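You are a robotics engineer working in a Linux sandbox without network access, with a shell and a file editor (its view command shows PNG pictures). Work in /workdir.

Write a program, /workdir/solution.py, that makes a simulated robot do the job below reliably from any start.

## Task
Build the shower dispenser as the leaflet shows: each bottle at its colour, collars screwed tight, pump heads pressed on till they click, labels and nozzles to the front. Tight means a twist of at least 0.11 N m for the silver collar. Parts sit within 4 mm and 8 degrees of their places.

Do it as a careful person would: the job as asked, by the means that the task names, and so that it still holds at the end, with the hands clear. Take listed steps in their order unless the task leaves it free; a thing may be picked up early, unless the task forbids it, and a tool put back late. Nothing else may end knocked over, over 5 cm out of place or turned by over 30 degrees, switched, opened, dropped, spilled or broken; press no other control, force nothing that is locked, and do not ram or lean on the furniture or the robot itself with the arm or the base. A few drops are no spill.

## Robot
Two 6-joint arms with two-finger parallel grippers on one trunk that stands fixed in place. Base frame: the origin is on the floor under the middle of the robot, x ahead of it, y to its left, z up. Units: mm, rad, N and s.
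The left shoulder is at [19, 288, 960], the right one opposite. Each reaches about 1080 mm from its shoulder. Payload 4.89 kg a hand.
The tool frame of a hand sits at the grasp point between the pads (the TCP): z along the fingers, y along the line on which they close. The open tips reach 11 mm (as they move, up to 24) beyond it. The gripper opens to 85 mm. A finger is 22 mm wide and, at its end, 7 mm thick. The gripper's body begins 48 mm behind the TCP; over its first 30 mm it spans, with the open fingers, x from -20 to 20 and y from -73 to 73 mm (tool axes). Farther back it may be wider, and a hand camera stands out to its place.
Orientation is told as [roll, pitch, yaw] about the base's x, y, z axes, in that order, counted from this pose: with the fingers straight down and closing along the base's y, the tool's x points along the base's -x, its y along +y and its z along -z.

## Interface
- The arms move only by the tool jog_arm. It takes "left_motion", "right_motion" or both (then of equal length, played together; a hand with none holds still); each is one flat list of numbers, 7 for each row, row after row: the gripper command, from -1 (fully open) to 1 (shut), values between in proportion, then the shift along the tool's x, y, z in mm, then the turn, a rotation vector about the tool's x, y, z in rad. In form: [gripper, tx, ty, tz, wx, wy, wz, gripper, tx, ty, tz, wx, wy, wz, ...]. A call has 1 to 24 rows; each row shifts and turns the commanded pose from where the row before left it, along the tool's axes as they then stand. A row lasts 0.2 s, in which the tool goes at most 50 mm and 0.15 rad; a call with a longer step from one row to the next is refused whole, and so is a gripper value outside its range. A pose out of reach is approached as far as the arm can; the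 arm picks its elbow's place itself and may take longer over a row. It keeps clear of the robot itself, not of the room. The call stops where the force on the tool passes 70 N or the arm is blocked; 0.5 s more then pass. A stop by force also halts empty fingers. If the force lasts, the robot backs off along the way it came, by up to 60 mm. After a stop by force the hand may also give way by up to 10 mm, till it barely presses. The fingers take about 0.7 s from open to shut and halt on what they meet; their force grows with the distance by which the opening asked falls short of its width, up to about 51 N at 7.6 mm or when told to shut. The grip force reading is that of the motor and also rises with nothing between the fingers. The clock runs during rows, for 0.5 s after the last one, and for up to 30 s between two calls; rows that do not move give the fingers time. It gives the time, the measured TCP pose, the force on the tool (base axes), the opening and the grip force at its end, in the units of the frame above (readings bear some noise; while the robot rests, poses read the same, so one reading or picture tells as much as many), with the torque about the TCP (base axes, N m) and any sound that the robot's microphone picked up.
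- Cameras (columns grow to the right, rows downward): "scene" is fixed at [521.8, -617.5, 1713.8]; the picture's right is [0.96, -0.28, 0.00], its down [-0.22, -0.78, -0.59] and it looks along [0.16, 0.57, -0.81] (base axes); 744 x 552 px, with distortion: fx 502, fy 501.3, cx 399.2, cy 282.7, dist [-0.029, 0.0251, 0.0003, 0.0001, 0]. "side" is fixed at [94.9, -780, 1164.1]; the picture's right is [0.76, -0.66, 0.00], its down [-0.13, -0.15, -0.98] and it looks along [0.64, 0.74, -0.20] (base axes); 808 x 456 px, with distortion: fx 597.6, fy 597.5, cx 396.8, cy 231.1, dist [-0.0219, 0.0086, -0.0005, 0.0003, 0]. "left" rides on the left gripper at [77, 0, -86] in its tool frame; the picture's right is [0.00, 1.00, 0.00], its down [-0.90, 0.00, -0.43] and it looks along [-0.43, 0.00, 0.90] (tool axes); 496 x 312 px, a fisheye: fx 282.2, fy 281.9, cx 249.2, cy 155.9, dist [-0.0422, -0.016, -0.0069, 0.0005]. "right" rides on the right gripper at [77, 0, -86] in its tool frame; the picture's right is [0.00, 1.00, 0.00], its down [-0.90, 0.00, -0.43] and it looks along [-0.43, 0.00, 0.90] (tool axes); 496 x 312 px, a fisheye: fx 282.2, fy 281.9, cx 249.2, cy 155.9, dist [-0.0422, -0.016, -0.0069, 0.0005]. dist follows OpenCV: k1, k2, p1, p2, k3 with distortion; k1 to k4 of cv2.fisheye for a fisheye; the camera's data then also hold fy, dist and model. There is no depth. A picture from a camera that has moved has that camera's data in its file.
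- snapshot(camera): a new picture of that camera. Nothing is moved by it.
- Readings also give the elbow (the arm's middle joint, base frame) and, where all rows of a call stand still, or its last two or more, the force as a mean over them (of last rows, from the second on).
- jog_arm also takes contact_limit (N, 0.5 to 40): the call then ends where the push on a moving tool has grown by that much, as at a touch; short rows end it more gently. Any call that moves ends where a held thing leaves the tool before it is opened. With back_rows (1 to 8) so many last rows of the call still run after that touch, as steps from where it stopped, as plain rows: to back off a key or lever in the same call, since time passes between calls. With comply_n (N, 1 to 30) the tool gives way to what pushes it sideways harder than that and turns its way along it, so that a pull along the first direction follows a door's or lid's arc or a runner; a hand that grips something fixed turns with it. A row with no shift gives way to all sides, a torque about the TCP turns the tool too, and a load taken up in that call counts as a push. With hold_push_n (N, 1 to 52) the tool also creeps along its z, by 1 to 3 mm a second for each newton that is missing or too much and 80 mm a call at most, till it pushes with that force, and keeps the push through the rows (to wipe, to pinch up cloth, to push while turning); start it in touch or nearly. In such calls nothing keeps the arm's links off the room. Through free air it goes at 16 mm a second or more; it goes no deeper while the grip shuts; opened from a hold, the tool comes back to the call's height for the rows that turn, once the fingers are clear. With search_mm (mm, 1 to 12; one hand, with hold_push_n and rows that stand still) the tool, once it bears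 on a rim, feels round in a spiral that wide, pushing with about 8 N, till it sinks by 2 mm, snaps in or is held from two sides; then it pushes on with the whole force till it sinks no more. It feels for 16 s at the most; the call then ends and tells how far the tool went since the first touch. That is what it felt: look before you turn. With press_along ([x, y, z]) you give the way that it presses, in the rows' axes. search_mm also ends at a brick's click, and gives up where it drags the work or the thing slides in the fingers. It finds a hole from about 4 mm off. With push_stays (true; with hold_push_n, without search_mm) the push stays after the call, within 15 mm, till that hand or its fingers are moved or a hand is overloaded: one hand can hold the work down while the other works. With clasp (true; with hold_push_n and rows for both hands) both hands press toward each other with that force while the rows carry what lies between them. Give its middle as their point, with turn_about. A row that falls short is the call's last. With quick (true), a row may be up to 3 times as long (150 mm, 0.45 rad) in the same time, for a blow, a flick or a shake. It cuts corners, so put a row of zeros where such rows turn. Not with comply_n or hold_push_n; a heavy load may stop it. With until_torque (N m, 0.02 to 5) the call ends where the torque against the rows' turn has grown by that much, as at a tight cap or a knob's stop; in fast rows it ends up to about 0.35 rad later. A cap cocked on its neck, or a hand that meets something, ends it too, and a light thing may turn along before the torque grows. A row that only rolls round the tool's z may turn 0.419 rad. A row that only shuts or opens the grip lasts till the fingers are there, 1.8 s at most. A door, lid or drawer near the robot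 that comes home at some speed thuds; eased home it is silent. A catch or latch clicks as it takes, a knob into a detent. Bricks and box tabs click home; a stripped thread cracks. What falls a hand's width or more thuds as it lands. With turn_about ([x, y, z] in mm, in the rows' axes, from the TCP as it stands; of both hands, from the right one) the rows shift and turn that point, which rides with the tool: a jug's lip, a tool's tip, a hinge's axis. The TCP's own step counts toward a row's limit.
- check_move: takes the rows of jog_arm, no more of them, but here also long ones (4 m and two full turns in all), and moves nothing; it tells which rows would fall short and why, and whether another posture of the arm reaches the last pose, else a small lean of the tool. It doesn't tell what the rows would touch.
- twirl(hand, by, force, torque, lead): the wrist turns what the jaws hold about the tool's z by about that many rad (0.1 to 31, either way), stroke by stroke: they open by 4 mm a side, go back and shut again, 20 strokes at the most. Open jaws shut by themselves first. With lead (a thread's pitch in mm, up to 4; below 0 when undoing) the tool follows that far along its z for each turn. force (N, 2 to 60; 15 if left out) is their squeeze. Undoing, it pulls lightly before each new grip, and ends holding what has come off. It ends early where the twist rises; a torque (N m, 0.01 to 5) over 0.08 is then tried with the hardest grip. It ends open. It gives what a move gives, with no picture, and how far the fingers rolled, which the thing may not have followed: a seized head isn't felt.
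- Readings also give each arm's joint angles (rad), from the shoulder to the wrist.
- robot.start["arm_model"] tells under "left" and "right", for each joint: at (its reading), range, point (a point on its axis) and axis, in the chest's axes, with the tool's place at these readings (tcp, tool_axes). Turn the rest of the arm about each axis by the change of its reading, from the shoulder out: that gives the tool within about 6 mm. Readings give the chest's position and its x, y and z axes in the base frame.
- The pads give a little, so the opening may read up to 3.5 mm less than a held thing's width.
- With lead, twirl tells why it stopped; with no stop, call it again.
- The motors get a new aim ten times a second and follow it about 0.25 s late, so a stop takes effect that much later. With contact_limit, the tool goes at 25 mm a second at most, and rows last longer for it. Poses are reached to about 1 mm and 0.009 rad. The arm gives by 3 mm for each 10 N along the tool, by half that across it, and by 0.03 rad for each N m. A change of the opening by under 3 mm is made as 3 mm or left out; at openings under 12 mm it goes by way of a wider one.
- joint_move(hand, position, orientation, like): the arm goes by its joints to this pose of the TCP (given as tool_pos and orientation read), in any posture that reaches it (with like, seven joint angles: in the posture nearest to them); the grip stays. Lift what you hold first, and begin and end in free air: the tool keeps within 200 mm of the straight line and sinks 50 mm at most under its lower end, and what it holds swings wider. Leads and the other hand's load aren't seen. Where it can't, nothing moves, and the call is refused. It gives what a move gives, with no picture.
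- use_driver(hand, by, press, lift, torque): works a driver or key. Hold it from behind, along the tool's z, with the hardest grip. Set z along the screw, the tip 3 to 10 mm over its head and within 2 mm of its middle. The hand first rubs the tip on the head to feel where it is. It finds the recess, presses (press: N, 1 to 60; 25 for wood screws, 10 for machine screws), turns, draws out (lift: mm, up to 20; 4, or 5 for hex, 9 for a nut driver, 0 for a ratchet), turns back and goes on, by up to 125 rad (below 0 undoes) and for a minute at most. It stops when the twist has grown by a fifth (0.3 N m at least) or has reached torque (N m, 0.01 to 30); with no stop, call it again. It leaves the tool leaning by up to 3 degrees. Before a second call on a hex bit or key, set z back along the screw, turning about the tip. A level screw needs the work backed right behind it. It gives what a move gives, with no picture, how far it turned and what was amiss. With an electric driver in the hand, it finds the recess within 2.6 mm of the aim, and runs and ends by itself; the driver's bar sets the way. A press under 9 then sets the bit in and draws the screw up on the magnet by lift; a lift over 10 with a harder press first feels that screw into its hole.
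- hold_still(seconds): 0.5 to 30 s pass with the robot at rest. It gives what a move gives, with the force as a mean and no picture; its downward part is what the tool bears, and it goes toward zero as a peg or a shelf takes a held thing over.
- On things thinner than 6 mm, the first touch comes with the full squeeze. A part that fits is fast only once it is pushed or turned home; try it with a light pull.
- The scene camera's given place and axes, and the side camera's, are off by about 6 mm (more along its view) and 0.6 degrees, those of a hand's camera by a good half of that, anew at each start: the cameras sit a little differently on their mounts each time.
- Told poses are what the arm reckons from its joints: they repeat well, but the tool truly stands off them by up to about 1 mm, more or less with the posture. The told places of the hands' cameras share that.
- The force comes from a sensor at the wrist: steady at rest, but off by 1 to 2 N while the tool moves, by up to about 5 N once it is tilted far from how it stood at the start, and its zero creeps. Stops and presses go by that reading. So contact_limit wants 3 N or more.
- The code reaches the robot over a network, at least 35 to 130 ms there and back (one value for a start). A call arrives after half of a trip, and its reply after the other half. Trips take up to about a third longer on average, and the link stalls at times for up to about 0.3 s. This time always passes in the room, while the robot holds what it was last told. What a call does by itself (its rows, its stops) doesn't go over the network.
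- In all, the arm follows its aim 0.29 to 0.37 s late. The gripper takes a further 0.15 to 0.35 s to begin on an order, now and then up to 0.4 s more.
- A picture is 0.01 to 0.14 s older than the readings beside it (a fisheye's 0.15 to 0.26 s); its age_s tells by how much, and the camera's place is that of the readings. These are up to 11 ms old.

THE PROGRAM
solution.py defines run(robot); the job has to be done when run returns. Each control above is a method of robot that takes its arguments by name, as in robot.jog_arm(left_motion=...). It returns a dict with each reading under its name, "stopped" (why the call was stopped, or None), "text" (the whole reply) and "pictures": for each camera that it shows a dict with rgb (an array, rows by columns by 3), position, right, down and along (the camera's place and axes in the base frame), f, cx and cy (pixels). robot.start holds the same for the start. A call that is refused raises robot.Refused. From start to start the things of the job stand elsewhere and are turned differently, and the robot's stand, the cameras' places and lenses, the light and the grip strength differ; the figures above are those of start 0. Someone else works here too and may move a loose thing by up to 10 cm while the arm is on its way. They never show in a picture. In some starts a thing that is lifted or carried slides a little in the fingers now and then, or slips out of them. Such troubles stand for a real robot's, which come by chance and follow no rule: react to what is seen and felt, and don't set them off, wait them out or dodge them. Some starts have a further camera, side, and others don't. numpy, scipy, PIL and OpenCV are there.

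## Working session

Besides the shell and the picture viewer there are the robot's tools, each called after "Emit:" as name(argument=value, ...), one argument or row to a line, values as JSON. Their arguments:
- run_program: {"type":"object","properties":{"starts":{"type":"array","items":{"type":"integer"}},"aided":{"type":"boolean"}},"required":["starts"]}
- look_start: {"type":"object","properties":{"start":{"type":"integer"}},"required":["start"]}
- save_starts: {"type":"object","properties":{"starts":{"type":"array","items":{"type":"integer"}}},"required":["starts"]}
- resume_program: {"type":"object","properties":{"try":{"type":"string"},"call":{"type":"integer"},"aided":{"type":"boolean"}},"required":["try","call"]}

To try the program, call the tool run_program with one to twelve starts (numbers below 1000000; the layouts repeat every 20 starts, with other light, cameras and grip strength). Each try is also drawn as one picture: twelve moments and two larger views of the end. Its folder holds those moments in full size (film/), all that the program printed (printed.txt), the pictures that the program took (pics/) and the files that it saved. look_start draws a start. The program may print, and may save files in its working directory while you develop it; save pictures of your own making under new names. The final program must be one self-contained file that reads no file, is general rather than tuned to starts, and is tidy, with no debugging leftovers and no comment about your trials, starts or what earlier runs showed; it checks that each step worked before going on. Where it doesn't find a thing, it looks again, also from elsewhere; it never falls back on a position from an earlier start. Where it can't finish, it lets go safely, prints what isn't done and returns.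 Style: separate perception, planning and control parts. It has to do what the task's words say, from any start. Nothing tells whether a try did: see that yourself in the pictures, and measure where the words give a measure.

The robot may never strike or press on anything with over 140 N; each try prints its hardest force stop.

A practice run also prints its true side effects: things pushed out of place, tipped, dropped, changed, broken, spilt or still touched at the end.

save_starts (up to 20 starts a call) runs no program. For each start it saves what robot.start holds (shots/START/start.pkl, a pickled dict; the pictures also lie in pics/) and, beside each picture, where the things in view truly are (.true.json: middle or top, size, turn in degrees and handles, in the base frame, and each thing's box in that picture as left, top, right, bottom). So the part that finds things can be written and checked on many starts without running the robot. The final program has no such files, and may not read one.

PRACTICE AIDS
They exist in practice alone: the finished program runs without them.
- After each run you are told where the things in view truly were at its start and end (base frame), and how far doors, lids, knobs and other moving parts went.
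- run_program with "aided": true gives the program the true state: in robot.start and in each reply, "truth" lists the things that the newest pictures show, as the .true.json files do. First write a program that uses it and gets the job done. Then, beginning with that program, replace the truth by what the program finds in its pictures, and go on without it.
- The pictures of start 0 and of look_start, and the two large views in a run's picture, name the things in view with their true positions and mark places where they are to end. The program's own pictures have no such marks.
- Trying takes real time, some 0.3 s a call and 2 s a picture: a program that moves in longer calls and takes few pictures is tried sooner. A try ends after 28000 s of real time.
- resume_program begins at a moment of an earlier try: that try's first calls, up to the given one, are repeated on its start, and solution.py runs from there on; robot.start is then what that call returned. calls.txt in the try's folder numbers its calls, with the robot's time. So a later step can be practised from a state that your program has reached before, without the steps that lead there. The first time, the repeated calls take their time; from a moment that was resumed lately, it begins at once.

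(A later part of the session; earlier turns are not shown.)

```bash
cd /workdir && cat src/1_geometry.py src/3_planning.py
```

```text
"""Assembles the three-bottle shower dispenser with two arms and their hand cameras.

Lengths are in mm, angles in rad, forces in N. A pose is a 4 x 4 matrix in the base frame.
A part's frame sits in the middle of its foot, with z up and its front toward -y.
"""
from collections import namedtuple
from functools import lru_cache
from itertools import combinations, permutations, product

import cv2
import numpy as np
from scipy.optimize import least_squares
from scipy.spatial import ConvexHull
from scipy.spatial.transform import Rotation


class Trouble(Exception):
    """A step could not be done."""


# ======================================================================================
# Geometry
# ======================================================================================

EX, EY, EZ = np.eye(3)
FINGERS_DOWN = np.diag([-1.0, 1.0, -1.0, 1.0])


def wrap(angle):
    return (angle + np.pi) % (2 * np.pi) - np.pi


def unit(vectors):
    return vectors / (np.linalg.norm(vectors, axis=-1, keepdims=True) + 1e-12)


def frame(position=(0, 0, 0), turn=(0, 0, 0)):
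    """The pose at a position, turned by a rotation vector."""
    pose = np.eye(4)
    pose[:3, :3] = Rotation.from_rotvec(turn).as_matrix()
    pose[:3, 3] = position
    return pose


def upright(x, y, z, yaw=0.0):
    return frame((x, y, z), yaw * EZ)


def tool_pose(position, yaw=0.0, pitch=0.0):
    """A tool pose: fingers down, leaning by pitch toward the heading yaw."""
    return frame(position, yaw * EZ) @ frame(turn=-pitch * EY) @ FINGERS_DOWN


def place(pose, points):
    return np.asarray(points, float) @ pose[:3, :3].T + pose[:3, 3]


def inverse(pose):
    return np.linalg.inv(pose)


def shifted(pose, shift):
    return frame(shift) @ pose


def at_height(pose, z):
    return shifted(pose, (z - pose[2, 3]) * EZ)


def heading(pose):
    """Yaw of a part; of a tool, the yaw that tool_pose takes."""
    return np.arctan2(-pose[0, 1], pose[1, 1])


def levelled(pose):
    return upright(*pose[:3, 3], heading(pose))


def centred_on(pose, other):
    """The pose shifted on the level till it stands right over the other."""
    return shifted(pose, (other - pose)[:3, 3] * (1, 1, 0))


def tilt(pose):
    return np.arccos(np.clip(pose[2, 2], -1, 1))


def lean(tool):
    """The angle between a tool's fingers and straight down."""
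    return np.pi - tilt(tool)


def backed(tool, distance):
    return tool @ frame(-distance * EZ)


def turn_between(a, b):
    """The rotation vector, in the axes of a, that takes a to b."""
    return Rotation.from_matrix(a[:3, :3].T @ b[:3, :3]).as_rotvec()


def apart(a, b):
    """Level distance between two poses."""
    return np.linalg.norm(a[:2, 3] - b[:2, 3])


def outline(half_x, half_y, radius, centre=(0, 0), spacing=2.0):
    """Evenly spaced points, anticlockwise, round a rectangle with rounded corners."""
    arcs = []
    for quarter, (sx, sy) in enumerate(((1, 1), (-1, 1), (-1, -1), (1, -1))):
        a = (quarter + np.linspace(0, 1, 13)) * np.pi / 2
        arcs.append(np.c_[sx * (half_x - radius) + radius * np.cos(a),
                          sy * (half_y - radius) + radius * np.sin(a)])
    path = np.vstack(arcs + [arcs[0][:1]])
    run = np.r_[0, np.cumsum(np.linalg.norm(np.diff(path, axis=0), axis=1))]
    at = np.linspace(0, run[-1], max(24, int(run[-1] / spacing)), endpoint=False)
    return np.c_[np.interp(at, run, path[:, 0]), np.interp(at, run, path[:, 1])] + centre


def circle(radius, centre=(0, 0)):
    return outline(radius, radius, radius, centre, spacing=1.5)


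class Rim:
    """A level closed edge, facing up or down. Round a hole, the material lies outside of it."""

    def __init__(self, ring, z, hole=False, down=False):
        self.ring, self.z, self.down = ring, z, down
        self.points = np.c_[ring, np.full(len(ring), float(z))]
        self.along = unit(np.roll(self.points, -1, 0) - np.roll(self.points, 1, 0))
        self.outward = np.cross(self.along, EZ) * (-1 if hole else 1)

    def edges(self, eye):
        """Its points with their directions along and outward; none if it faces away from eye."""
        count = len(self.points) if (eye[2] < self.z) == self.down else 0
        return self.points[:count], self.along[:count], self.outward[:count]


class Solid:
    """The convex hull of some points."""

    def __init__(self, points):
        self.points = np.asarray(points, float)
        self.centre = self.points.mean(0)
        self.planes = np.unique(ConvexHull(self.points).equations.round(3), axis=0)

    def distance(self, origin, rays):
        """How far each ray runs before it enters; infinite where it misses."""
        speed = rays @ self.planes[:, :3].T
        crossing = -(self.planes[:, :3] @ origin + self.planes[:, 3]) / np.where(speed == 0, 1e-9, speed)
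        enters = np.where(speed < 0, crossing, 0).max(1)
        leaves = np.where(speed >= 0, crossing, np.inf).min(1)
        return np.where(enters < leaves, enters, np.inf)

    def gap(self, points):
        """About how far each point lies outside; below zero inside."""
        return (points @ self.planes[:, :3].T + self.planes[:, 3]).max(1)


class Prism(Solid):
    """An outline drawn up from one height to another."""

    def __init__(self, ring, low, high):
        self.low, self.high = Rim(ring, low), Rim(ring, high)
        super().__init__(np.vstack([self.low.points, self.high.points]))
        self.skin = np.vstack([Rim(ring, z).points[::2] for z in np.linspace(low, high, 2 + int((high - low) / 15))])

    def contours(self, eye):
        """Points and directions of the edges that may bound it as seen from eye."""
        ring = self.low.ring
        facing = np.sum((eye - self.low.points) * self.low.outward, axis=1) > 0
        points, along = [self.low.points, self.high.points], [self.low.along, self.high.along]
        heights = np.arange(self.low.z + 1, self.high.z, 2.0)
        for i in np.flatnonzero(facing != np.roll(facing, 1)):
            points.append(np.c_[np.tile((ring[i - 1] + ring[i]) / 2, (len(heights), 1)), heights])
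            along.append(np.tile(EZ, (len(heights), 1)))
        return np.vstack(points), np.vstack(along)


def hit_distance(solids, pose, origin, rays):
    """How far each ray runs before it meets one of the solids at this pose."""
    origin, rays = place(inverse(pose), origin), rays @ pose[:3, :3]
    return np.min([solid.distance(origin, rays) for solid in solids], axis=0)


class Silhouette:
    """The boundary of some prisms against what lies behind them."""

    def __init__(self, prisms):
        self.prisms = prisms

    def edges(self, eye):
        """Its points as seen from eye, with their directions along and outward."""
        pieces = []
        for prism in self.prisms:
            points, along = prism.contours(eye)
            outward = unit(np.cross(points - eye, along))
            outward *= np.sign(np.sum(outward * (points - prism.centre), axis=1))[:, None]
            bounds = np.isinf(hit_distance(self.prisms, np.eye(4), eye, unit(points + 0.4 * outward - eye)))
            pieces.append((points[bounds], along[bounds], outward[bounds]))
        return tuple(np.vstack(piece) for piece in zip(*pieces))


# ======================================================================================
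# The gripper
# ======================================================================================

FULLY_OPEN = 85.0
PALM = [Prism(circle(38), -150, -75), Prism(circle(46), -290, -150), Prism(outline(32, 20, 4, (66, 0)), -125, -72)]


def tip_reach(opening):
    """How far the finger tips stand beyond the TCP; they swing on 57 mm links."""
    return 57.0 * np.sqrt(1 - (opening / 114.0 - 0.096) ** 2) - 32.7


@lru_cache(maxsize=None)
def finger_solids(opening):
    """Both fingers in the tool frame, at a whole number of mm of opening."""
    half, tip = opening / 2, tip_reach(opening)
    pad = [(x, half + y, z) for x in (-11.5, 11.5) for y, z in ((0, tip), (7.5, tip), (0, tip - 40), (16, tip - 24))]
    link = [(x * w, y, tip - z) for x in (-1, 1)
            for w, y, z in ((14, half + 6, 17), (14, half + 18, 24), (19, half + 36, 42), (19, half + 3, 42),
                            (20, 75, 70), (20, 0, 70), (20, 62 + half / 4, 120), (20, 0, 120))]
    return [Solid(np.array(points) * (1, side, 1)) for side in (-1, 1) for points in (pad, link)]


# ======================================================================================
# The parts: their sizes and looks
# ======================================================================================

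# What sets a thing off in a picture. mix: weights of red, green and blue for each channel;
# signed: the thing is higher in it than what surrounds it; floor: values under this share
# of the brightness are cut off; strong: the contrast per pixel of a clear edge.
Cue = namedtuple("Cue", "mix signed floor strong")

BRIGHT = Cue(((1 / 3, 1 / 3, 1 / 3),), True, None, 0.04)
FAINT = BRIGHT._replace(strong=0.03)
BLACK = Cue(((-0.15, -0.15, -0.15), (-1, 0, 1)), True, None, 0.06)
WOOD = Cue(((1, 0, -1),), True, None, 0.05)
NOT_WOOD = Cue(((-1, 0, 1),), True, None, 0.05)
ANY_EDGE = Cue(((1 / 3, 1 / 3, 1 / 3), (1, 0, -1), (-0.5, 1, -0.5)), False, None, 0.08)
COLOURS = {"green": Cue(((-1, 1, 0),), True, 0.0, 0.1),
           "purple": Cue(((0, -1, 1),), True, 0.0, 0.1),
           "orange": Cue(((1, -0.85, -0.5),), True, 0.08, 0.1)}

PITCH = 60.0
BOARD_HALF, BOARD_HEIGHT = (135.0, 85.0), 8.0
CADDY_HEIGHT, POCKET_FLOOR = 38.0, 10.0
SHOULDER, NECK_TOP = 85.0, 106.0
PLATE_THICKNESS, RAIL_HEIGHT, RAIL_ROW = 5.0, 9.0, -50.0
PUMP_FLANGE, PUMP_TOP = 90.5, 114.5
COLLAR_HEIGHT, HEAD_HEIGHT, NOZZLE_HEIGHT = 18.0, 20.0, 16.0
HOLDER_TOP, PUMP_IN_HOLDER = 80.0, 10.5
BOARD_COLUMNS, HOLDER_ROW, COLLAR_ROW, HEAD_ROW = (-80.0, 0.0, 80.0), 62.0, 5.0, -55.0
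THREAD_LEAD, THREAD_ANGLE = 2.65, 18.6
COLLAR_SEAT, HEAD_SEAT = 93.0, 120.0  # over the bottle's foot
COLLAR_TRAVEL, HEAD_TRAVEL = THREAD_LEAD * THREAD_ANGLE / (2 * np.pi), 8.0

# The support that a fit needs to count as the thing: anywhere, and where it is believed to be.
Proof = namedtuple("Proof", "anywhere in_place", defaults=(0.6, 0.42))
# solids: its body. marks: pairs of edges and the cue that shows them. top: the marks by which
# the next part is aimed at it. period: the turn after which it looks the same, 0 if it is round.
# width: between the pads. hold: how high above its foot the finger tips take it. grips: the
# tool's headings against its own, each with a cost. strays: how it may lie away from its place.
# pinches: how it may be taken when it has fallen.
Kind = namedtuple("Kind", "name solids marks top period width hold grips strays pinches proof",
                  defaults=((), np.pi, 0.0, 0.0, ((0.0, 0), (np.pi, 0)), (), (), Proof()))
Look = namedtuple("Look", "turn period marks")
# lines: those of the part's axes on which the pads may close; without any, it is round there.
Pinch = namedtuple("Pinch", "point width lines", defaults=[()])

_board = [Prism(outline(*BOARD_HALF, 1, spacing=6), 0, BOARD_HEIGHT)]
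_stands = [Prism(circle(radius, (x, row)), BOARD_HEIGHT, top) for x in BOARD_COLUMNS
           for radius, row, top in ((7.3, HOLDER_ROW, HOLDER_TOP), (8.5, COLLAR_ROW, 12), (3.5, HEAD_ROW, 12))]
_rails = [Prism(outline(2.5, 22, 1, (x, RAIL_ROW)), BOARD_HEIGHT, BOARD_HEIGHT + RAIL_HEIGHT) for x in (-30, 30)]
_caddy = [Prism(outline(97.5, 36, 1, spacing=4), 0, CADDY_HEIGHT)]
_pockets = [Rim(outline(23.7, 23.7, 8, (k * PITCH, 0), 3), CADDY_HEIGHT, hole=True) for k in (-1, 0, 1)]
_bottle = [Prism(outline(21.9, 21.9, 7), 3, SHOULDER - 2), Prism(circle(10), SHOULDER - 2, NECK_TOP)]
_mouth = (Rim(circle(8), NECK_TOP, hole=True), BRIGHT)
_plate = [Prism(outline(90, 20, 0.5, spacing=3), 0, PLATE_THICKNESS)]
_plate_holes = [Rim(circle(12, (k * PITCH, 0)), PLATE_THICKNESS, hole=True) for k in (-1, 0, 1)]
_pump = [Prism(circle(2.3), 0, 68), Prism(circle(6.4), 68, PUMP_FLANGE),
         Prism(circle(10.4), PUMP_FLANGE, PUMP_FLANGE + 2), Prism(circle(6), PUMP_FLANGE + 2, PUMP_TOP - 10),
         Prism(circle(4.5), PUMP_TOP - 10, PUMP_TOP)]
_collar = [Prism(circle(15.8), 0, COLLAR_HEIGHT - 0.5)]
_collar_top = [Rim(circle(15.8), COLLAR_HEIGHT - 0.8), Rim(circle(6.6), COLLAR_HEIGHT, hole=True)]
_head = [Prism(circle(10.3), 0, 10), Prism(circle(11.3), 10, HEAD_HEIGHT - 1.5),
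         Prism(outline(3.5, 13.5, 1, (0, -21), 1.5), 13, 19)]
_collar_foot = [Rim(circle(15.6), 0, down=True), Rim(circle(12.3), 0, hole=True, down=True)]
_head_marks = [(Silhouette(_head), BLACK), (Rim(circle(4.8), 0, hole=True, down=True), FAINT)]
_quarter, _full = np.pi / 2, 2 * np.pi


def _marks(edges, cue):
    return [(edge, cue) for edge in edges]


def _bottle_kind(colour):
    marks = [(Silhouette(_bottle), COLOURS[colour]), _mouth]
    return Kind(colour + " bottle", _bottle, marks, [_mouth], period=_quarter, width=45.0, hold=62.0,
                strays=[Look(_quarter * EX, _full, marks[:1])], pinches=[Pinch((0, 0, 55), 45.0, (EX, EY))],
                proof=Proof(anywhere=0.52))


BOARD = Kind("board", [], [(Silhouette(_board), WOOD)], proof=Proof(0.62, 0.57))
BOTTLE_BOARD, PUMP_BOARD = BOARD._replace(solids=_rails), BOARD._replace(solids=_stands)
CADDY = Kind("caddy", _caddy, _marks([_caddy[0].high] + _pockets, BRIGHT), width=72.0, hold=14.5,
             proof=Proof(0.75, 0.52))
BOTTLES = {colour: _bottle_kind(colour) for colour in COLOURS}
PLATE = Kind("lock plate", _plate, _marks([Silhouette(_plate)] + _plate_holes, ANY_EDGE), width=40.0, hold=-1.4,
             pinches=[Pinch((0, 0, PLATE_THICKNESS), 40.0, (EY,))])
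PUMP = Kind("pump", _pump, [], [(Silhouette(_pump[2:]), BRIGHT)], period=0, width=12.0, hold=95.0,
            grips=[(_quarter, 0)], strays=[Look(1.49 * EX, _full, [(Silhouette(_pump), BRIGHT)])],
            pinches=[Pinch((0, 0, PUMP_FLANGE + 1), 21.0)])
COLLAR = Kind("collar", _collar, _marks(_collar_top, NOT_WOOD), _marks(_collar_top, ANY_EDGE), period=0,
              width=32.0, hold=2.7, grips=[(_quarter, 0)],
              strays=[Look(0 * EX, 0, _marks(_collar_top, ANY_EDGE)), Look(np.pi * EX, 0, _marks(_collar_foot, ANY_EDGE)),
                      Look(_quarter * EX, _full, _marks([Silhouette(_collar), *_collar_top, *_collar_foot], ANY_EDGE))],
              pinches=[Pinch((0, 0, 9), 32.0)])
HEAD = Kind("pump head", _head, _head_marks, period=_full, width=22.6, hold=3.0,
            grips=[(side * _quarter + skew, 10 * abs(skew) + 4 * (side < 0))
                   for side in (1, -1) for skew in (0, -0.25, 0.25, -0.5, 0.5)],
            strays=[Look(turn * EY, _full, _head_marks) for turn in (np.pi, _quarter, -_quarter)],
            pinches=[Pinch((0, 0, 11), 22.6), Pinch((0, -11.6, 16), 45.8, (EY,))])


def skin(kind, pose):
    """Points all over a part."""
    return place(pose, np.vstack([solid.skin for solid in kind.solids]))


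def middle(kind, pose):
    points = skin(kind, pose)
    return (points.min(0) + points.max(0)) / 2


def resting(kind, pose, surface):
< truncated lines 339-547 >
...self.outward = np.sign(shoulder[1])

    def swing(self, tool):
        """The heading of the arm's plane."""
        wrist = place(tool, -self.TOOL * EZ) - self.base
        return np.arctan2(wrist[1], wrist[0]) + np.arcsin(self.outward * self.ASIDE / max(np.hypot(*wrist[:2]), 150))

    def _wrist(self, tool):
        """Where the forearm ends, and the direction in which the wrist goes on from there."""
        across = place(upright(0, 0, 0, self.swing(tool)), EY)
        ahead = unit(np.cross(tool[:3, 2], across))
        return place(tool, -self.TOOL * EZ) + self.outward * self.ASIDE * across - self.AHEAD * ahead, ahead

    def spare(self, tool):
        """By how much the arm is longer than it needs to be."""
        return self.ARM - np.linalg.norm(self._wrist(tool)[0] - self.base)

    def lowest_joint(self, tool):
        return min(self._wrist(tool)[0][2], place(tool, -self.TOOL * EZ)[2])

    def roll(self, tool):
        """How far the last joint stands from its middle, anticlockwise as seen from behind the hand."""
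        ahead = self._wrist(tool)[1]
        return np.arctan2(-ahead @ tool[:3, 1], -ahead @ tool[:3, 0])

    def ease(self, tool):
        """How easily the arm gets to a pose; below zero, not at all."""
        return min(self.spare(tool) - 3, 100 * (self.ROLL - 0.1 - abs(self.roll(tool))))

    def covers(self, tool):
        return self.ease(tool) > 0

    def pulled_in(self, tool):
        """The pose, drawn toward the shoulder as far as it must be to be reached with ease."""
        inward = unit((self.base - tool[:3, 3]) * (1, 1, 0))
        return next((pose for pose in (shifted(tool, d * inward) for d in range(0, 400, 3)) if self.spare(pose) > 8), tool)


def straight_way(start, goal, reach, step, turn=0.14):
    """Evenly spaced tool poses up to goal, turning the way that the wrist allows."""
    ends = []
    for pose in (start, goal):
        yaw, *leans = Rotation.from_matrix((pose @ FINGERS_DOWN)[:3, :3]).as_euler("ZXY")
        middle_yaw = yaw - reach.roll(pose)
        ends.append(np.r_[pose[:3, 3], wrap(middle_yaw) + reach.roll(pose), leans])
    change = ends[1] - ends[0]
    count = int(max(np.linalg.norm(change[:3]) / step, np.linalg.norm(change[3:]) / turn)) + 1
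    return [frame(at[:3], Rotation.from_euler("ZXY", at[3:]).as_rotvec()) @ FINGERS_DOWN
            for at in np.linspace(*ends, count + 1)[1:-1]] + [goal]


def viewpoint(point, height, yaw, back=40.0, pitch=0.0):
    """A tool pose whose camera looks on a point from the side opposite to the heading yaw."""
    return tool_pose((point[0] - back * np.cos(yaw), point[1] - back * np.sin(yaw), height), yaw, pitch)


def caddy_spots(scene, backs, count):
    """Poses for the caddy between the boards, facing the robot, so far behind the line of their middles."""
    first, second = (board.pose[:3, 3] for board in scene.boards)
    between, play = (first + second) / 2, max(np.linalg.norm(first - second) / 2 - 250, 0)
    return [(upright(between[0] + back, between[1] + aside, scene.counter, -np.pi / 2), back, aside)
            for back in backs for aside in np.linspace(-play, play, count)]


def plan_work_place(scene, bottle_reach, pump_reach):
    """A pose for the caddy where both arms can do their share, as far from the counter's edge as that allows."""
    def merit(spot):
        pose, back, aside = spot
        spares = [reach.spare(pose @ tool_pose((end, 0, height)))
                  for reach, height in ((bottle_reach, 215), (pump_reach, 245)) for end in (-PITCH, PITCH)]
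        return min(*spares, 25) - 0.1 * np.hypot(back + 20, aside)

    return max(caddy_spots(scene, range(-70, -15, 5), 9), key=merit)[0]


def plan_room(scene, points):
    """A pose to which the caddy can slide to get well away from some points close by it; None if there is none."""
    def gap(goal, share=1.0):
        return gap_to(CADDY.solids, shifted(start, share * (goal - start)[:3, 3]), points).min()

    start = scene.caddy.pose
    spots = [pose for pose, _, _ in caddy_spots(scene, (-75, -20, 50), 3)
             if min(gap(pose, share) for share in (0.1, 0.3, 0.6)) > min(gap(start), 5) - 1]
    best = max(spots, key=lambda pose: gap(pose) - 0.1 * apart(pose, start), default=start)
    return best if gap(start) < 70 and gap(best) > gap(start) + 20 else None


# ======================================================================================
# Planning: grasps
# ======================================================================================

# pose: the part's, turned as suits its symmetry. grip: the tool in the part's frame. held: the part in
# the tool's frame, once it is gripped. stopover: where it is to be set down first, if it can't go
# to its seat in this grip.
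Grasp = namedtuple("Grasp", "pose grip held width opening cost stopover", defaults=[None])


class GraspPlanner:
    """Plans how an arm takes one part and brings it to its seat; with no seat, to a stopover on its board."""
    HOVER, STEEPEST_LEAN = 55.0, 0.97
    CRAMPED = 30.0  # the cost above which a stopover is the better way

    def __init__(self, scene, reach, part, seat):
        self.scene, self.reach, self.part, self.kind, self.seat = scene, reach, part, part.kind, seat
        self.obstacles = scene.obstacles(part)
        self.board = max(scene.boards, key=lambda board: reach.outward * board.pose[1, 3])

    def plan(self):
        direct = self.direct()
        if direct and direct.cost < self.CRAMPED or not self.kind.pinches or not self.part.marks:
            return direct
        return self.by_pinch() or direct

    @classmethod
    def hover(cls, part, tool):
        """The pose behind a grasp from which the hand takes its last look."""
        return backed(tool, (skin(part.kind, part.pose)[:, 2].max() + cls.HOVER - tool[2, 3]) / np.cos(lean(tool)))

    def clearance(self, tool, opening):
        """The gap between the hand at this pose and all but the part."""
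        near = self.obstacles[np.linalg.norm(self.obstacles - tool[:3, 3], axis=1) < 300]
        return gap_to(finger_solids(int(round(opening))) + PALM, tool, near).min(initial=99)

    def floor_gap(self, tool, opening):
        """The height of the hand over what lies under it; its body counts as a little lower than it is."""
        fingers, palm = (place(tool, np.vstack([solid.points for solid in solids]))
                         for solids in (finger_solids(int(round(opening))), PALM))
        points = np.vstack([fingers, palm[::4] - 7 * EZ])
        return np.min(points[:, 2] - self.scene.surface(points))

    def allowed(self, tool):
        """Tells whether the arm gets there with its wrist up, and away from what stands behind and beside the work."""
        wrist, boards = place(tool, -self.reach.TOOL * EZ), np.array([board.pose[:2, 3] for board in self.scene.boards])
        near, far = np.minimum(boards.min(0) - (0, 150), tool[:2, 3]), np.maximum(boards.max(0) + (40, 150), tool[:2, 3])
        inside = wrist[0] < far[0] + 25 and (near[1] - 25 < wrist[1] < far[1] + 25 or wrist[0] < near[0] - 130)
        return inside and self.reach.covers(tool) and self.reach.lowest_joint(tool) > self.scene.counter + 85

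    def pick_cost(self, tool, width):
        """The cost of going in at this pose, and the opening to do it with."""
        if not self.allowed(tool):
            return np.inf, None
        missed = sum(apart(tool, miss) < 12 and np.linalg.norm(turn_between(tool, miss)) < 0.3 for miss in self.scene.misses)
        options = []
        for gap in (9.0, 4.5):
            opening = min(width + 2 * gap, FULLY_OPEN)
            if self.clearance(self.hover(self.part, tool), opening) > 3:
                tightness = max(6 - self.clearance(tool, opening), 0)
                options.append((3 * tightness + 15 * (tightness > 6) + 2 * (gap < 9) + 20 * missed, opening))
        return min(options, default=(np.inf, None))

    def direct(self):
        """The best grasp from above, for a part that stands as it is to stand at its seat."""
        kind, part, grasps = self.kind, self.part, []
        if self.seat is None or tilt(part.pose) > (0.5 if kind is PLATE else 0.02):
            return None
        spins = np.arange(12) * np.pi / 6 - heading(part.pose) if kind.period == 0 else [0, np.pi] if kind is PLATE else [0]
        for spin, (turn, cost) in product(spins, kind.grips):
            pose, grip = part.pose @ upright(0, 0, 0, spin), tool_pose((0, 0, kind.hold + tip_reach(kind.width)), turn)
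            grip = backed(grip, max(1 - self.floor_gap(pose @ grip, kind.width), 0))
            tools = pose @ grip, self.seat @ grip
            if self.reach.covers(tools[1]):
                pick_cost, opening = self.pick_cost(tools[0], kind.width)
                backward = sum(4 * max(abs(heading(tool)) - 1.7, 0) + 0.2 * abs(heading(tool)) for tool in tools)
                turning = 0.5 * abs(heading(tools[0]) - heading(tools[1]))
                grasps.append(Grasp(pose, grip, inverse(grip), kind.width, opening, cost + pick_cost + backward + turning))
        return min((grasp for grasp in grasps if grasp.cost < np.inf), key=lambda grasp: grasp.cost, default=None)

    def by_pinch(self):
        """The best grasp that brings a fallen or hemmed-in part nearer to standing upright and free."""
        options = [option for pinch in self.kind.pinches for option in self.tippings(pinch)]
        for grasp, pitch, target in sorted(options, key=lambda option: option[0].cost)[:24]:
            planned = self.into_neck(grasp) if self.kind is PUMP and target == 0 else self.stop_over(grasp, pitch)
            if planned:
                return planned
        return None

    def closing_headings(self, pinch):
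        """Tool headings at which the pads meet two opposite sides of the part."""
        axis = self.part.pose[:3, 2]
        if not pinch.lines:
            return np.arctan2(axis[1], axis[0]) + np.arange(0, 2 * np.pi, np.pi if abs(axis[2]) < 0.85 else np.pi / 6)
        lines = [self.part.pose[:3, :3] @ line for line in pinch.lines]
        return [np.arctan2(line[1], line[0]) + turn for line in lines if abs(line[2]) < 0.72 for turn in (-np.pi / 2, np.pi / 2)]

    def holds(self, pinch, yaw, pitch):
        """Tool poses at which the pads cover the pinch point, each with a cost for how barely they do."""
        aimed, points = tool_pose(place(self.part.pose, pinch.point), yaw, pitch), skin(self.kind, self.part.pose)
        for depth, aside in product((9, 6, 3.5, 2), (0, -4, 4, -7, 7, -9, 9)):
            tool = aimed @ frame((aside, 0, depth - tip_reach(pinch.width)))
            if self.floor_gap(tool, pinch.width) > 0.8 and gap_to(finger_solids(int(pinch.width + 14)) + PALM, tool, points).min() > 0.5:
                yield 16 / min(depth, 11 - abs(aside)) + 0.1 * abs(aside), tool

    def tippings(self, pinch):
        """Ways to take the part with a leaning tool and tip it: the grasp, the tool's pitch after, the part's tilt after."""
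        pose = self.part.pose
        may_stand = self.kind is not PUMP or self.seat is not None
        tilts = [0] * may_stand + [-np.pi / 2, np.pi / 2, np.pi] * (self.kind is not PLATE)
        for yaw, pitch in product(self.closing_headings(pinch), (0, -0.35, 0.35, -0.62, 0.62, -0.8, 0.8, -0.95, 0.95)):
            leaning = np.arctan2(pose[:2, 2] @ (np.cos(yaw), np.sin(yaw)), pose[2, 2])
            targets = [(target, pitch + wrap(leaning - target)) for target in tilts]
            targets = [(target, after) for target, after in targets if abs(after) < self.STEEPEST_LEAN]
            holds = list(self.holds(pinch, yaw, pitch))
            for target, after in targets * bool(holds):
                cost, tool = min(((cost + self.sag(tool, pinch, after, target), tool) for cost, tool in holds),
                                 key=lambda hold: hold[0])
                pick_cost, opening = self.pick_cost(tool, pinch.width)
                held = squeezed(pinch, inverse(tool) @ pose)
                cost += pick_cost + 30 * abs(target) + 4 * (pitch ** 2 + after ** 2)
                if cost < np.inf:
                    cost += self.CRAMPED + 25 * np.linalg.norm(turn_between(tool @ held, pose))
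                    yield Grasp(pose, inverse(pose) @ tool, held, pinch.width, opening, cost), after, target

    def sag(self, tool, pinch, pitch, target):
        """Tells against a hold that leaves the fingers lower than the part once it is tipped."""
        if self.kind is PUMP and target == 0:
            return 0.0
        tipped = tool_pose((0, 0, 0), 0, pitch)
        tips = place(tipped, finger_solids(int(pinch.width))[0].points)[:, 2].min()
        return 2 * max(skin(self.kind, tipped @ inverse(tool) @ self.part.pose)[:, 2].min() + 1 - tips, 0)

    def into_neck(self, grasp):
        """Turns a pump's frame about its axis so that the leaning hand has room at the seat, with its camera on top."""
        def cost(spin):
            tool = self.seat @ spin @ inverse(grasp.held)
            fits = self.allowed(tool) and self.reach.covers(shifted(tool, 105 * EZ)) and tool[2, 0] > -0.1
            room = min(self.clearance(backed(tool, 4), grasp.opening), 4) if fits else -np.inf
            return -room - tool[0, 2] if room > 1 else np.inf

        spin = min((upright(0, 0, 0, k * np.pi / 12) for k in range(24)), key=cost)
        if cost(spin) == np.inf:
            return None
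        return grasp._replace(pose=grasp.pose @ inverse(spin), grip=spin @ grasp.grip, held=grasp.held @ inverse(spin))

    def stop_over(self, grasp, pitch):
        """Adds the freest place on the arm's board to a grasp; a part that lies there has its top toward the robot."""
        spots = []
        for x, y in product(range(-100, 101, 20), range(-60, 41, 20)):
            spot = place(self.board.pose, (x, y, BOARD_HEIGHT))
            room = np.linalg.norm(self.obstacles[:, :2] - spot[:2], axis=1).min()
            spots.append((0.05 * abs(x) + 0.1 * abs(y + 25) - min(room, 50), spot))
        best, lowest = None, np.inf
        for (cost, spot), yaw in product(sorted(spots, key=lambda entry: entry[0])[:16], np.arange(-8, 8) * np.pi / 8):
            pose = tool_pose((0, 0, 0), yaw, pitch) @ grasp.held
            pose = resting(self.kind, shifted(pose, spot - middle(self.kind, pose)), spot[2])
            tool = pose @ inverse(grasp.held)
            cost += 25 * pose[0, 2] - 10 * tool[0, 2] + 2 * abs(self.reach.roll(tool))
            on_board = np.mean(self.scene.surface(skin(self.kind, pose)) > self.scene.counter) > 0.9
            if cost < lowest and on_board and self.allowed(tool) and self.floor_gap(tool, grasp.width) > -6:
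                room = min(self.clearance(tool, grasp.opening), gap_to(self.kind.solids, pose, self.obstacles).min())
                if room > 3 and cost + max(12 - room, 0) < lowest:
                    best, lowest = grasp._replace(stopover=pose), cost + max(12 - room, 0)
        return best
```

```bash
cd /workdir && sed -n 335,360p src/1_geometry.py; sed -n 1,195p src/3_planning.py
```

```text
    return (points.min(0) + points.max(0)) / 2


def resting(kind, pose, surface):
    """The pose moved up or down till the part lies on the surface."""
    if tilt(pose) < 1e-6:
        return at_height(pose, surface)
    return shifted(pose, (surface - skin(kind, pose)[:, 2].min()) * EZ)


def squeezed(pinch, held):
    """A part's pose in the tool frame once the pads have turned it square to them."""
    closing = held[1, :3]
    lines = [side * line for line in pinch.lines for side in (1, -1)] or [unit(closing * (1, 1, 0))]
    line = max(lines, key=lambda line: line @ closing)
    turn = unit(np.cross(line, closing)) * np.arccos(min(line @ closing, 1))
    return held @ frame(pinch.point, turn) @ frame(np.negative(pinch.point))


def gap_to(solids, pose, points):
    """About how far each point lies outside of the solids at this pose; below zero inside."""
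    points = place(inverse(pose), points)
    return np.min([solid.gap(points) for solid in solids], axis=0)


# ======================================================================================
# Perception: what is believed to be where
# ======================================================================================

class Part:
    """A thing and its believed pose, which rides with its carrier: a board, the caddy or a hand."""

    def __init__(self, kind, local, carrier=None, marks=None):
        self.kind, self.local, self.carrier, self.marks = kind, local, carrier, marks or kind.marks

    @property
    def pose(self):
        return self.carrier.pose @ self.local if self.carrier else self.local

    def put(self, pose, carrier=None):
        self.local, self.carrier = inverse(carrier.pose) @ pose if carrier else pose, carrier

    @property
    def middle(self):
        return middle(self.kind, self.pose)

    @property
    def sign(self):
        """What tells where it is: itself or, for a pump in its holder, the board."""
        return self if self.marks else self.carrier


class Scene:
    """The counter and the parts on it."""

    def __init__(self):
        self.counter, self.caddy = None, None
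        self.boards, self.parts = [], []
        self.misses = []  # tool poses at which a grasp came to nothing

    def loose(self, kind):
        """The parts of a kind that are neither held nor built in."""
        return [part for part in self.parts if part.kind is kind and (part.carrier is None or part.carrier in self.boards)]

    def standing(self, but=None):
        """All that has a body and is not in a hand."""
        return [part for part in self.boards + self.parts
                if part is not but and part.kind.solids and (part.carrier is None or isinstance(part.carrier, Part))]

    def blockers(self, pose, but=None):
        """What may hide a thing at this pose."""
        return [(part.kind.solids, part.pose) for part in self.standing(but) if apart(part.pose, pose) < 130]

    def obstacles(self, but=None):
        return np.vstack([skin(part.kind, part.pose) for part in self.standing(but)] + [np.zeros((1, 3))])

    @staticmethod
    def over(board, points):
        return np.all(np.abs(place(inverse(board.pose), points)[..., :2]) < BOARD_HALF, axis=-1)

    def surface(self, points):
        """The height of the board or the counter under each point."""
        return self.counter + BOARD_HEIGHT * np.any([self.over(board, points) for board in self.boards], axis=0)

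    def add(self, part):
        """Adds a loose part; it rides with the board that it lies on."""
        part.put(part.pose, next((board for board in self.boards if self.over(board, part.middle)), None))
        self.parts.append(part)
        return part

    def in_work_area(self, point):
        """Tells whether a point lies over the strip of the counter on which the boards stand."""
        first, second = (board.pose[:3, 3] for board in self.boards)
        return abs(np.cross(unit(first - second), point - first)[2]) < 140

    def passing_height(self, start, goal, radius):
        """The top of all that stands within radius of the straight way between two points."""
        points, way = self.obstacles(), (goal - start)[:2]
        share = np.clip((points[:, :2] - start[:2]) @ way / (way @ way + 1e-9), 0, 1)
        near = np.linalg.norm(points[:, :2] - start[:2] - share[:, None] * way, axis=1) < radius
        return points[near, 2].max(initial=self.counter + BOARD_HEIGHT)

    def missed(self, part):
        """How many grasps have come to nothing where a part is."""
        points = skin(part.kind, part.pose)[:, :2]
        return sum(np.linalg.norm(points - miss[:2, 3], axis=1).min() < 15 for miss in self.misses)

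    def taken_up(self, kind, pose):
        """Tells whether a known part already fills the room that this one would need."""
        points = skin(kind, pose)
        return any(np.mean(gap_to(part.kind.solids, part.pose, points) < 0) > 0.15
                   or gap_to(kind.solids, pose, part.middle[None]).min() < 3
                   for part in self.standing() if part not in self.boards)

    def refit(self, views, part, marks=None, free=SLIDES_AND_TURNS, reach=4.0):
        return fit_marks(views, marks or part.marks, part.pose, free, reach, self.blockers(part.pose, part))

    def track(self, view, part):
        """The best fit of a part at or near the place where it is believed to be."""
        best, pose = self.refit([view], part), part.pose
        if best.support < 0.8 or apart(best.pose, pose) > 2:
            blockers = self.blockers(pose, part)
            nudges = [(*offset, 0) for offset in circle(7)[::5]]
            if part.kind.period == np.pi:  # a long thing fits half well when it is off along its length
                nudges += [pose[:3, 0] * distance for distance in (-38, -27, -16, 16, 27, 38)]
            starts = [best.pose] + [shifted(pose, nudge) for nudge in nudges]
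            fits = [fit_marks([view], part.marks, start, blockers=blockers) for start in starts]
            found = max(fits, key=lambda fit: fit.support)
            if found.support > max(best.support + 0.03, part.kind.proof.anywhere):
                best = fit_marks([view], part.marks, found.pose, blockers=blockers)
        return best

    def sight_seated(self, views, part):
        """The part's pose, if the views show it at its place in the caddy; else None."""
        kind, expected = part.kind, part.pose
        needed = {PLATE.name: 0.64, COLLAR.name: 0.6, HEAD.name: 0.5}.get(kind.name, kind.proof.in_place)
        if kind is PLATE:
            fit = self.refit(views, part, kind.marks, freedoms([3 * EX, 3 * EY, 3 * EZ], [0.05 * EX, 0.05 * EZ]))
        elif kind is HEAD:
            faced = face_nozzle(views, expected)
            if faced is None:
                return None
            fit = fit_marks(views, kind.marks, faced, blockers=self.blockers(expected, part))
        else:
            fit = self.refit(views, part, kind.top, SLIDES) if kind.period == 0 else self.refit(views, part, kind.marks)
        near = apart(fit.pose, expected) < 4.5 and abs(fit.pose[2, 3] - expected[2, 3]) < 6
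        return fit.pose if near and fit.support > needed and not (kind is PUMP and neck_shows(views[-1], expected)) else None

    def sight_upright(self, views, kind, centre, count, half=(140, 190)):
        """Adds the parts of a kind, up to count, that the views show standing on a board near centre."""
        free = freedoms([10 * EX, 10 * EY, 8 * EZ], [0.3 * EZ]) if kind is PLATE else SLIDES_AND_TURNS
        rest, fits, added = upright(0, 0, self.counter + BOARD_HEIGHT), [], []
        for pose in rough_places(views, kind.marks, rest, kind.period, centre, half, count + 2):
            pose = at_height(pose, self.surface(pose[:3, 3]) + RAIL_HEIGHT / 2 * (kind is PLATE))
            fits.append(fit_marks(views, kind.marks, pose, free, 6.0, self.blockers(pose)))
        for fit in sorted(fits, key=lambda fit: -fit.support):
            proven = fit.support > kind.proof.anywhere and fit.edges > 60
            if proven and len(added) < count and not self.taken_up(kind, fit.pose):
                added.append(self.add(Part(kind, fit.pose)))
        return added

    def sight_stray(self, views, kind, centre, half, count):
        """The likeliest unknown parts of a kind near centre, however they lie; they are not added."""
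        found = []
        for look in [Look(0 * EX, kind.period, kind.marks)] * bool(kind.marks) + list(kind.strays):
            for pose in self._rough_strays(views, kind, look, centre, half, count + 2):
                fit = self._fit_stray(views, kind, look, pose)
                if fit.support > kind.proof.anywhere and fit.edges > 90 and not self.taken_up(kind, fit.pose):
                    found.append((fit.support - 0.1 * (tilt(fit.pose) > 1) * (kind is COLLAR),
                                  Part(kind, fit.pose, marks=look.marks)))
        parts = []
        for _, part in sorted(found, key=lambda entry: -entry[0]):
            if all(np.linalg.norm(part.middle - other.middle) > 25 for other in parts):
                parts.append(part)
        return parts[:count]

    def _rough_strays(self, views, kind, look, centre, half, count):
        rest, poses = frame(turn=look.turn), []
        rest = shifted(rest, -middle(kind, rest))
        for level in (self.counter, self.counter + BOARD_HEIGHT):
            for pose in rough_places(views, look.marks, resting(kind, rest, level), look.period, centre, half, count,
                                     self.counter if kind is COLLAR else None):
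                pose = resting(kind, pose, self.surface(middle(kind, pose)))
                if self.in_work_area(middle(kind, pose)) and all(apart(pose, other) > 6 for other in poses):
                    poses.append(pose)
        return poses

    def _fit_stray(self, views, kind, look, pose):
        """Fits all of a part's pose; what then stands about upright is fitted as standing so."""
        blockers = self.blockers(pose)
        free = freedoms([10 * EX, 10 * EY, 3 * EZ], [0.3 * EZ, 0.06 * EX, 0.06 * EY], middle(kind, np.eye(4)))
        for reach in (8.0, 3.0):
            fit = fit_marks(views, look.marks, pose, free, reach, blockers)
            pose = fit.pose
        if tilt(pose) < 0.17 and kind is not PLATE:
            pose = at_height(levelled(pose), self.surface(pose[:3, 3]))
            return max(fit, fit_marks(views, look.marks, pose, blockers=blockers),
                       key=lambda fit: fit.support + 0.12 * (tilt(fit.pose) < 1e-6))
        return fit


# ======================================================================================
# Planning: reach and ways
# ======================================================================================

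class Reach:
    """What an arm can get to, with its elbow up."""
    ARM, AHEAD, ASIDE, TOOL, ROLL = 817.0, 100.0, 134.0, 242.0, 3.05

    def __init__(self, start, side):
        shoulder = start["arm_model"][side]["point"][0]
        self.base = np.array(start["chest position"]) + np.array(shoulder) @ np.array(start["chest axes"])
        self.outward = np.sign(shoulder[1])

    def swing(self, tool):
        """The heading of the arm's plane."""
        wrist = place(tool, -self.TOOL * EZ) - self.base
        return np.arctan2(wrist[1], wrist[0]) + np.arcsin(self.outward * self.ASIDE / max(np.hypot(*wrist[:2]), 150))
```

```bash
cd /workdir && cat src/4_control.py
```

```text
# ======================================================================================
# Control: one arm
# ======================================================================================

class Upset(Trouble):
    """A step has to be begun anew."""


class Lost(Upset):
    """The part in work is not where it was believed to be."""


class Arm:
    """Moves one arm and keeps its latest readings."""
    ROWS_PER_CALL, ROLL_RANGE = 24, 2.8

    def __init__(self, robot, side):
        self.robot, self.side = robot, side
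        self.command, self.held, self.held_width, self.clicked = -1.0, None, 0.0, False
        self._read(robot.start)
        self.reach = Reach(robot.start, side)
        self.camera = Camera(robot.start["pictures"][side], self.pose)

    def _read(self, reply):
        roll_pitch_yaw = Rotation.from_euler("xyz", reply[self.side + "_orientation"])
        self.pose = frame(reply[self.side + "_tool_pos"], roll_pitch_yaw.as_rotvec()) @ FINGERS_DOWN
        self.opening = reply[self.side + "_grip_width"]
        self.force, self.moment = (np.array(reply[self.side + name]) for name in ("_wrist_force", "_moment"))
        self.stopped = reply["stopped"]
        self.clicked |= any(sound in str(reply.get("heard")) for sound in ("snap", "click"))

    def play(self, steps, **options):
        """Runs steps of a shift and a turn in the tool's axes; tells whether they were stopped."""
        for first in range(0, len(steps), self.ROWS_PER_CALL):
            rows = [float(value) for step in steps[first:first + self.ROWS_PER_CALL] for value in (self.command, *step)]
            self._read(self.robot.jog_arm(**{self.side + "_motion": rows}, **options))
            self._check_hold()
            if self.stopped:
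                return True
        return False

    def _check_hold(self):
        if self.held and (self.opening < self.held_width - 7 or "left the tool" in str(self.stopped)):
            part, self.held = self.held, None
            part.put(part.pose)
            raise Lost(f"the {part.kind.name} slipped out of the fingers")

    def _steps(self, poses):
        return [np.r_[(inverse(a) @ b)[:3, 3], turn_between(a, b)] for a, b in zip([self.pose] + poses, poses)]

    def move(self, *goals, step=40.0):
        """Goes through free air in straight lines, with a pause at each goal."""
        poses = []
        for start, goal in zip((self.pose,) + goals, goals):
            poses += straight_way(start, goal, self.reach, step) + [goal] * 2
        if self.play(self._steps(poses + poses[-1:])):
            raise Trouble(f"the {self.side} arm was stopped on its way: {self.stopped}")

    def travel(self, goal, height, step=40.0):
        """Goes to goal, crossing at the given height at least."""
        corners = [at_height(pose, height) for pose in (self.pose, goal) if pose[2, 3] < height - 1]
        self.move(*corners, goal, step=step)

    def approach(self, goal, beyond=0.0):
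        """Goes slowly to goal and on downward by beyond; tells whether it met something."""
        way = goal[:3, 3] - self.pose[:3, 3]
        near, end = shifted(goal, -unit(way) * min(np.linalg.norm(way), 9)), shifted(goal, -beyond * EZ)
        poses = straight_way(self.pose, near, self.reach, 5.0) + straight_way(near, end, self.reach, 3.0)
        return self.play(self._steps(poses + [end] * 2), contact_limit=6.0)

    def back_off(self, distance):
        self.move(backed(self.pose, distance), step=25.0)

    def press(self, travel, force, after_click=0.0):
        """Presses ahead ever harder, up to the travel or the force, which a click lowers; then eases off."""
        start, unloaded, asked, gone, push = self.pose, self.force, 0.0, 0.0, 0.0
        while push < (after_click if self.clicked else force) and gone < travel and asked - gone < 42:
            if self.play([(0, 0, 2.5, 0, 0, 0)]):
                return
            asked, gone, push = asked + 2.5, (inverse(start) @ self.pose)[2, 3], (unloaded - self.force) @ start[:3, 2]
        self.play([(0, 0, gone - asked, 0, 0, 0), np.zeros(6)])

    def drag(self, goal):
        """Pulls what the fingers grip slowly over the counter, as far toward goal as it goes with ease."""
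        self.play(self._steps(straight_way(self.pose, goal, self.reach, 5.0, 0.04) + [goal] * 2), contact_limit=20.0)

    @property
    def roll_left(self):
        """How far the hand can still turn clockwise."""
        return self.reach.roll(self.pose) + self.ROLL_RANGE

    def roll(self, angle, rate=0.4, lead=0.0, **options):
        """Turns the hand clockwise, as seen from behind, going forward by lead for each turn."""
        count = int(abs(angle) / rate) + 1
        step = np.array([0, 0, lead / (2 * np.pi), 0, 0, 1]) * angle / count
        return self.play([step] * count + [np.zeros(6)] * 2, **options)

    def set_opening(self, opening):
        command = float(np.clip(1 - 2 * opening / FULLY_OPEN, -1, 1))
        if command != self.command:
            self.command = command
            self.play([np.zeros(6)])

    def release(self):
        """Lets go of the held part, which then counts as lying where it is."""
        part, self.held = self.held, None
        part.put(part.pose)
        self.set_opening(self.opening + 14)

    def look(self):
        picture = self.robot.snapshot(camera=self.side)["pictures"][self.side]
        held = self.held and (self.held.kind.solids, self.held.pose)
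        return View(self.camera, picture["rgb"], self.pose, self.opening, held)


# ======================================================================================
# Control: finding, taking and placing parts
# ======================================================================================

class Handling:
    """What either hand does with any part."""
    FREE_HEIGHT, LOOK_HEIGHT = 190.0, 230.0  # of the TCP over the counter
    PROBES = ((0, 0), (1.6, 0), (-1.6, 0), (0, 1.6), (0, -1.6), (3.2, 0), (-3.2, 0))  # across and along the closing line

    def __init__(self, scene):
        self.scene = scene

    def go(self, arm, goal):
        """Travels over all that stands on the counter, or with a load over all that is in its way."""
        if arm.held:
            height = self.carrying_height(arm, goal)
            goal = at_height(goal, max(goal[2, 3], height))
        else:
            height = self.scene.counter + self.FREE_HEIGHT
        arm.travel(arm.reach.pulled_in(goal), height)

    def carrying_height(self, arm, goal):
        load = np.vstack([skin(arm.held.kind, arm.held.local), [(-12, 0, 24), (12, 0, 24)]])
        points = np.vstack([load @ tool[:3, :3].T for tool in (arm.pose, goal)])
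        radius = np.linalg.norm(points[:, :2], axis=1).max() + 15 + 100 * (max(lean(arm.pose), lean(goal)) > 0.2)
        margin = 22 if arm.held.kind in BOTTLES.values() else 8  # the heavy bottles may slide down in the fingers
        return self.scene.passing_height(arm.pose[:3, 3], goal[:3, 3], radius) + margin - points[:, 2].min()

    # ---- Looking ----

    def look_from(self, arm, poses):
        views = []
        for pose in poses:
            self.go(arm, pose)
            views.append(arm.look())
        return views

    def look_round(self, arm, point, yaws=(0.0, 0.9, -0.9), height=LOOK_HEIGHT):
        """Pictures of a place from several sides."""
        if not arm.held:
            arm.set_opening(FULLY_OPEN)
        return self.look_from(arm, [viewpoint(point, self.scene.counter + height, yaw, height / 6) for yaw in yaws])

    def find(self, arm, kind, near):
        """Looks for one more loose part of a kind: near a point, then round there and all over the work."""
        scene = self.scene
        ring = [near + offset for offset in ((-70, 0, 0), (80, 0, 0), (0, 170, 0), (0, -170, 0))]
        for centre in [near] + ring + [part.pose[:3, 3] for part in scene.boards + [scene.caddy]]:
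            if arm.reach.spare(viewpoint(centre, scene.counter + self.LOOK_HEIGHT, 0)) > -100:
                for candidate in scene.sight_stray(self.look_round(arm, centre), kind, centre, (130, 170), 2):
                    part = self.examine(arm, kind, candidate.middle)
                    if part:
                        return part
        return None

    def examine(self, arm, kind, point):
        """Looks closely for a part of a kind at a point; adds it to the scene if it is there."""
        scene = self.scene
        top = max(scene.passing_height(point, point, 100), scene.counter + (110 if kind.width > 35 else 60))
        views = self.look_round(arm, point, (1.2, 0.0, -1.2), top + 45 - scene.counter)
        for part in scene.sight_stray(views, kind, point, (20, 20), 1):
            scene.add(part)
            if kind in BOTTLES.values() and tilt(part.pose) < 0.02:
                self.find_label(arm, part, views)
            return part
        return None

    def find_label(self, arm, bottle, views):
        """Turns the bottle's frame so that its label is its front, looking from more sides as needed."""
        for yaw in (1.9, -1.9, 1.3, -1.3, None):
            faced = face_label(views, bottle.kind, bottle.pose, self.scene.blockers(bottle.pose, bottle))
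            if faced is not None:
                bottle.put(faced, bottle.carrier)
                return
            if yaw is not None:
                views = views + self.look_round(arm, bottle.pose[:3, 3], [yaw])

    def confirm(self, view, part):
        """Corrects the pose of a part that is still about where it was; tells whether it is."""
        fit = self.scene.track(view, part)
        if fit.support > part.kind.proof.in_place:
            part.put(fit.pose, part.carrier)
        return fit.support > part.kind.proof.in_place

    def find_again(self, arm, part):
        """Finds the caddy or a board, with all that is on it, after it may have been moved."""
        before, fits = part.pose, []
        for offset in ((0, 0, 0), (-80, 0, 0), (0, 90, 0), (0, -90, 0)):
            centre = before[:3, 3] + offset
            views = self.look_round(arm, centre)
            for pose in rough_places(views, part.marks, upright(0, 0, self.scene.counter), np.pi, centre, (130, 130), 3):
                part.put(pose @ upright(0, 0, 0, np.pi * (abs(wrap(heading(pose) - heading(before))) > np.pi / 2)))
                fits.append((self.scene.refit(views, part, reach=6.0), views))
            best, views = max(fits, key=lambda entry: entry[0].support)
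            if best.support > part.kind.proof.anywhere:
                break
        if best.support < part.kind.proof.in_place - 0.1:
            part.put(before)
            raise Trouble(f"the {part.kind.name} was not found again")
        part.put(best.pose)
        return views

    # ---- Taking and placing ----

    def take(self, arm, part, grasp):
        """Takes a part as planned, after a close look at it."""
        part.put(grasp.pose, part.carrier)
        arm.set_opening(grasp.opening)
        self.go(arm, GraspPlanner.hover(part, part.pose @ grasp.grip))
        if not self.confirm(arm.look(), part.sign):
            self.scene.misses += [part.pose @ grasp.grip] * bool(part.marks)
            raise Lost(f"the {part.kind.name} is not where it was")
        hover = GraspPlanner.hover(part, part.pose @ grasp.grip)
        arm.move(backed(hover, -15))
        if self.close_in(arm, part, grasp):
            arm.set_opening(0)
            if -4.5 < arm.opening - grasp.width < 2:
                slip = (inverse(arm.pose) @ part.pose @ grasp.grip)[:3, 3] * (1, 0, 1)
                part.local, part.carrier = frame(slip) @ grasp.held, arm
                arm.held, arm.held_width = part, arm.opening
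                return
            arm.set_opening(grasp.opening)
        self.scene.misses.append(part.pose @ grasp.grip)
        arm.move(hover)
        raise Lost(f"the {part.kind.name} could not be taken")

    def close_in(self, arm, part, grasp):
        """Brings the open fingers round a part and centres them on it; tells whether it lies between them."""
        sign = part.sign
        for _ in range(2):
            tool = part.pose @ grasp.grip
            if arm.approach(tool) and arm.pose[2, 3] > tool[2, 3] + 2:
                return False
            fit = self.scene.track(arm.look(), sign)
            off = apart(fit.pose, sign.pose)
            if fit.edges < 30 or off < 1.6 or fit.support < sign.kind.proof.anywhere:
                return fit.edges < 30 or off < 4.5 and fit.support > sign.kind.proof.in_place - 0.12
            sign.put(fit.pose, sign.carrier)
        return off < 4.5

    def check_grip(self, arm, view, doubted):
        """Corrects the held part's pose where the picture shows that it has slid."""
        part, (across, closing, along) = arm.held, arm.pose[:3, :3].T
        pinch = place(inverse(part.pose), place(arm.pose, 16 * EZ))
        free = freedoms([2 * across] + [3 * along] * (part.kind not in (COLLAR, HEAD)),
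                        [0.08 * closing] + [0.4 * along] * (part.kind is HEAD), pinch)
        marks = {COLLAR.name: COLLAR.top, PUMP.name: PUMP.strays[0].marks}.get(part.kind.name, part.kind.marks)
        fit = fit_marks([view.unladen()], marks, part.pose, free, reach=6.0)
        slid = apart(fit.pose, part.pose)
        if doubted and fit.support > 0.5 and slid > 1.5 or fit.support > 0.65 and slid > 3 and part.kind is not PUMP:
            part.put(fit.pose, arm)
        elif fit.support > 0.6 and part.kind is HEAD:
            part.put(part.pose @ upright(0, 0, 0, wrap(heading(fit.pose) - heading(part.pose))), arm)

    @staticmethod
    def holding_at(arm, pose):
        """The tool pose that brings the held part to a pose."""
        return pose @ inverse(arm.held.local)

    def lower_into(self, arm, pose, slack):
        """Lowers the held part till it rests, probing round where it catches; tells whether it came to the pose."""
        aimed, height = self.holding_at(arm, pose), arm.pose[2, 3]
        for offset in self.PROBES:
            tool = shifted(aimed, place(upright(0, 0, 0, heading(aimed)), (*offset, 0)))
            arm.move(*[at_height(arm.pose, height)] * any(offset), at_height(tool, height))
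            touched = arm.approach(tool, beyond=8.0)
            above, height = arm.pose[2, 3] - tool[2, 3], arm.pose[2, 3] + 3
            if not touched or not slack < above < slack + 24:
                return touched and above <= slack
        return False

    @staticmethod
    def let_go(arm):
        """Releases the held part and draws the fingers back till they are clear of it."""
        part = arm.held
        arm.release()
        arm.back_off(35 - place(inverse(arm.pose), skin(part.kind, part.pose))[:, 2].min())

    def set_down(self, arm, pose):
        """Sets the held part down on a free place."""
        tool = self.holding_at(arm, pose)
        self.go(arm, shifted(tool, 20 * EZ))
        if arm.pose[2, 3] > tool[2, 3] + 40 and arm.held.kind is not PUMP:
            arm.move(shifted(tool, 30 * EZ), step=25.0)
        arm.approach(tool, beyond=8.0)
        arm.back_off(1.5)
        self.let_go(arm)
```

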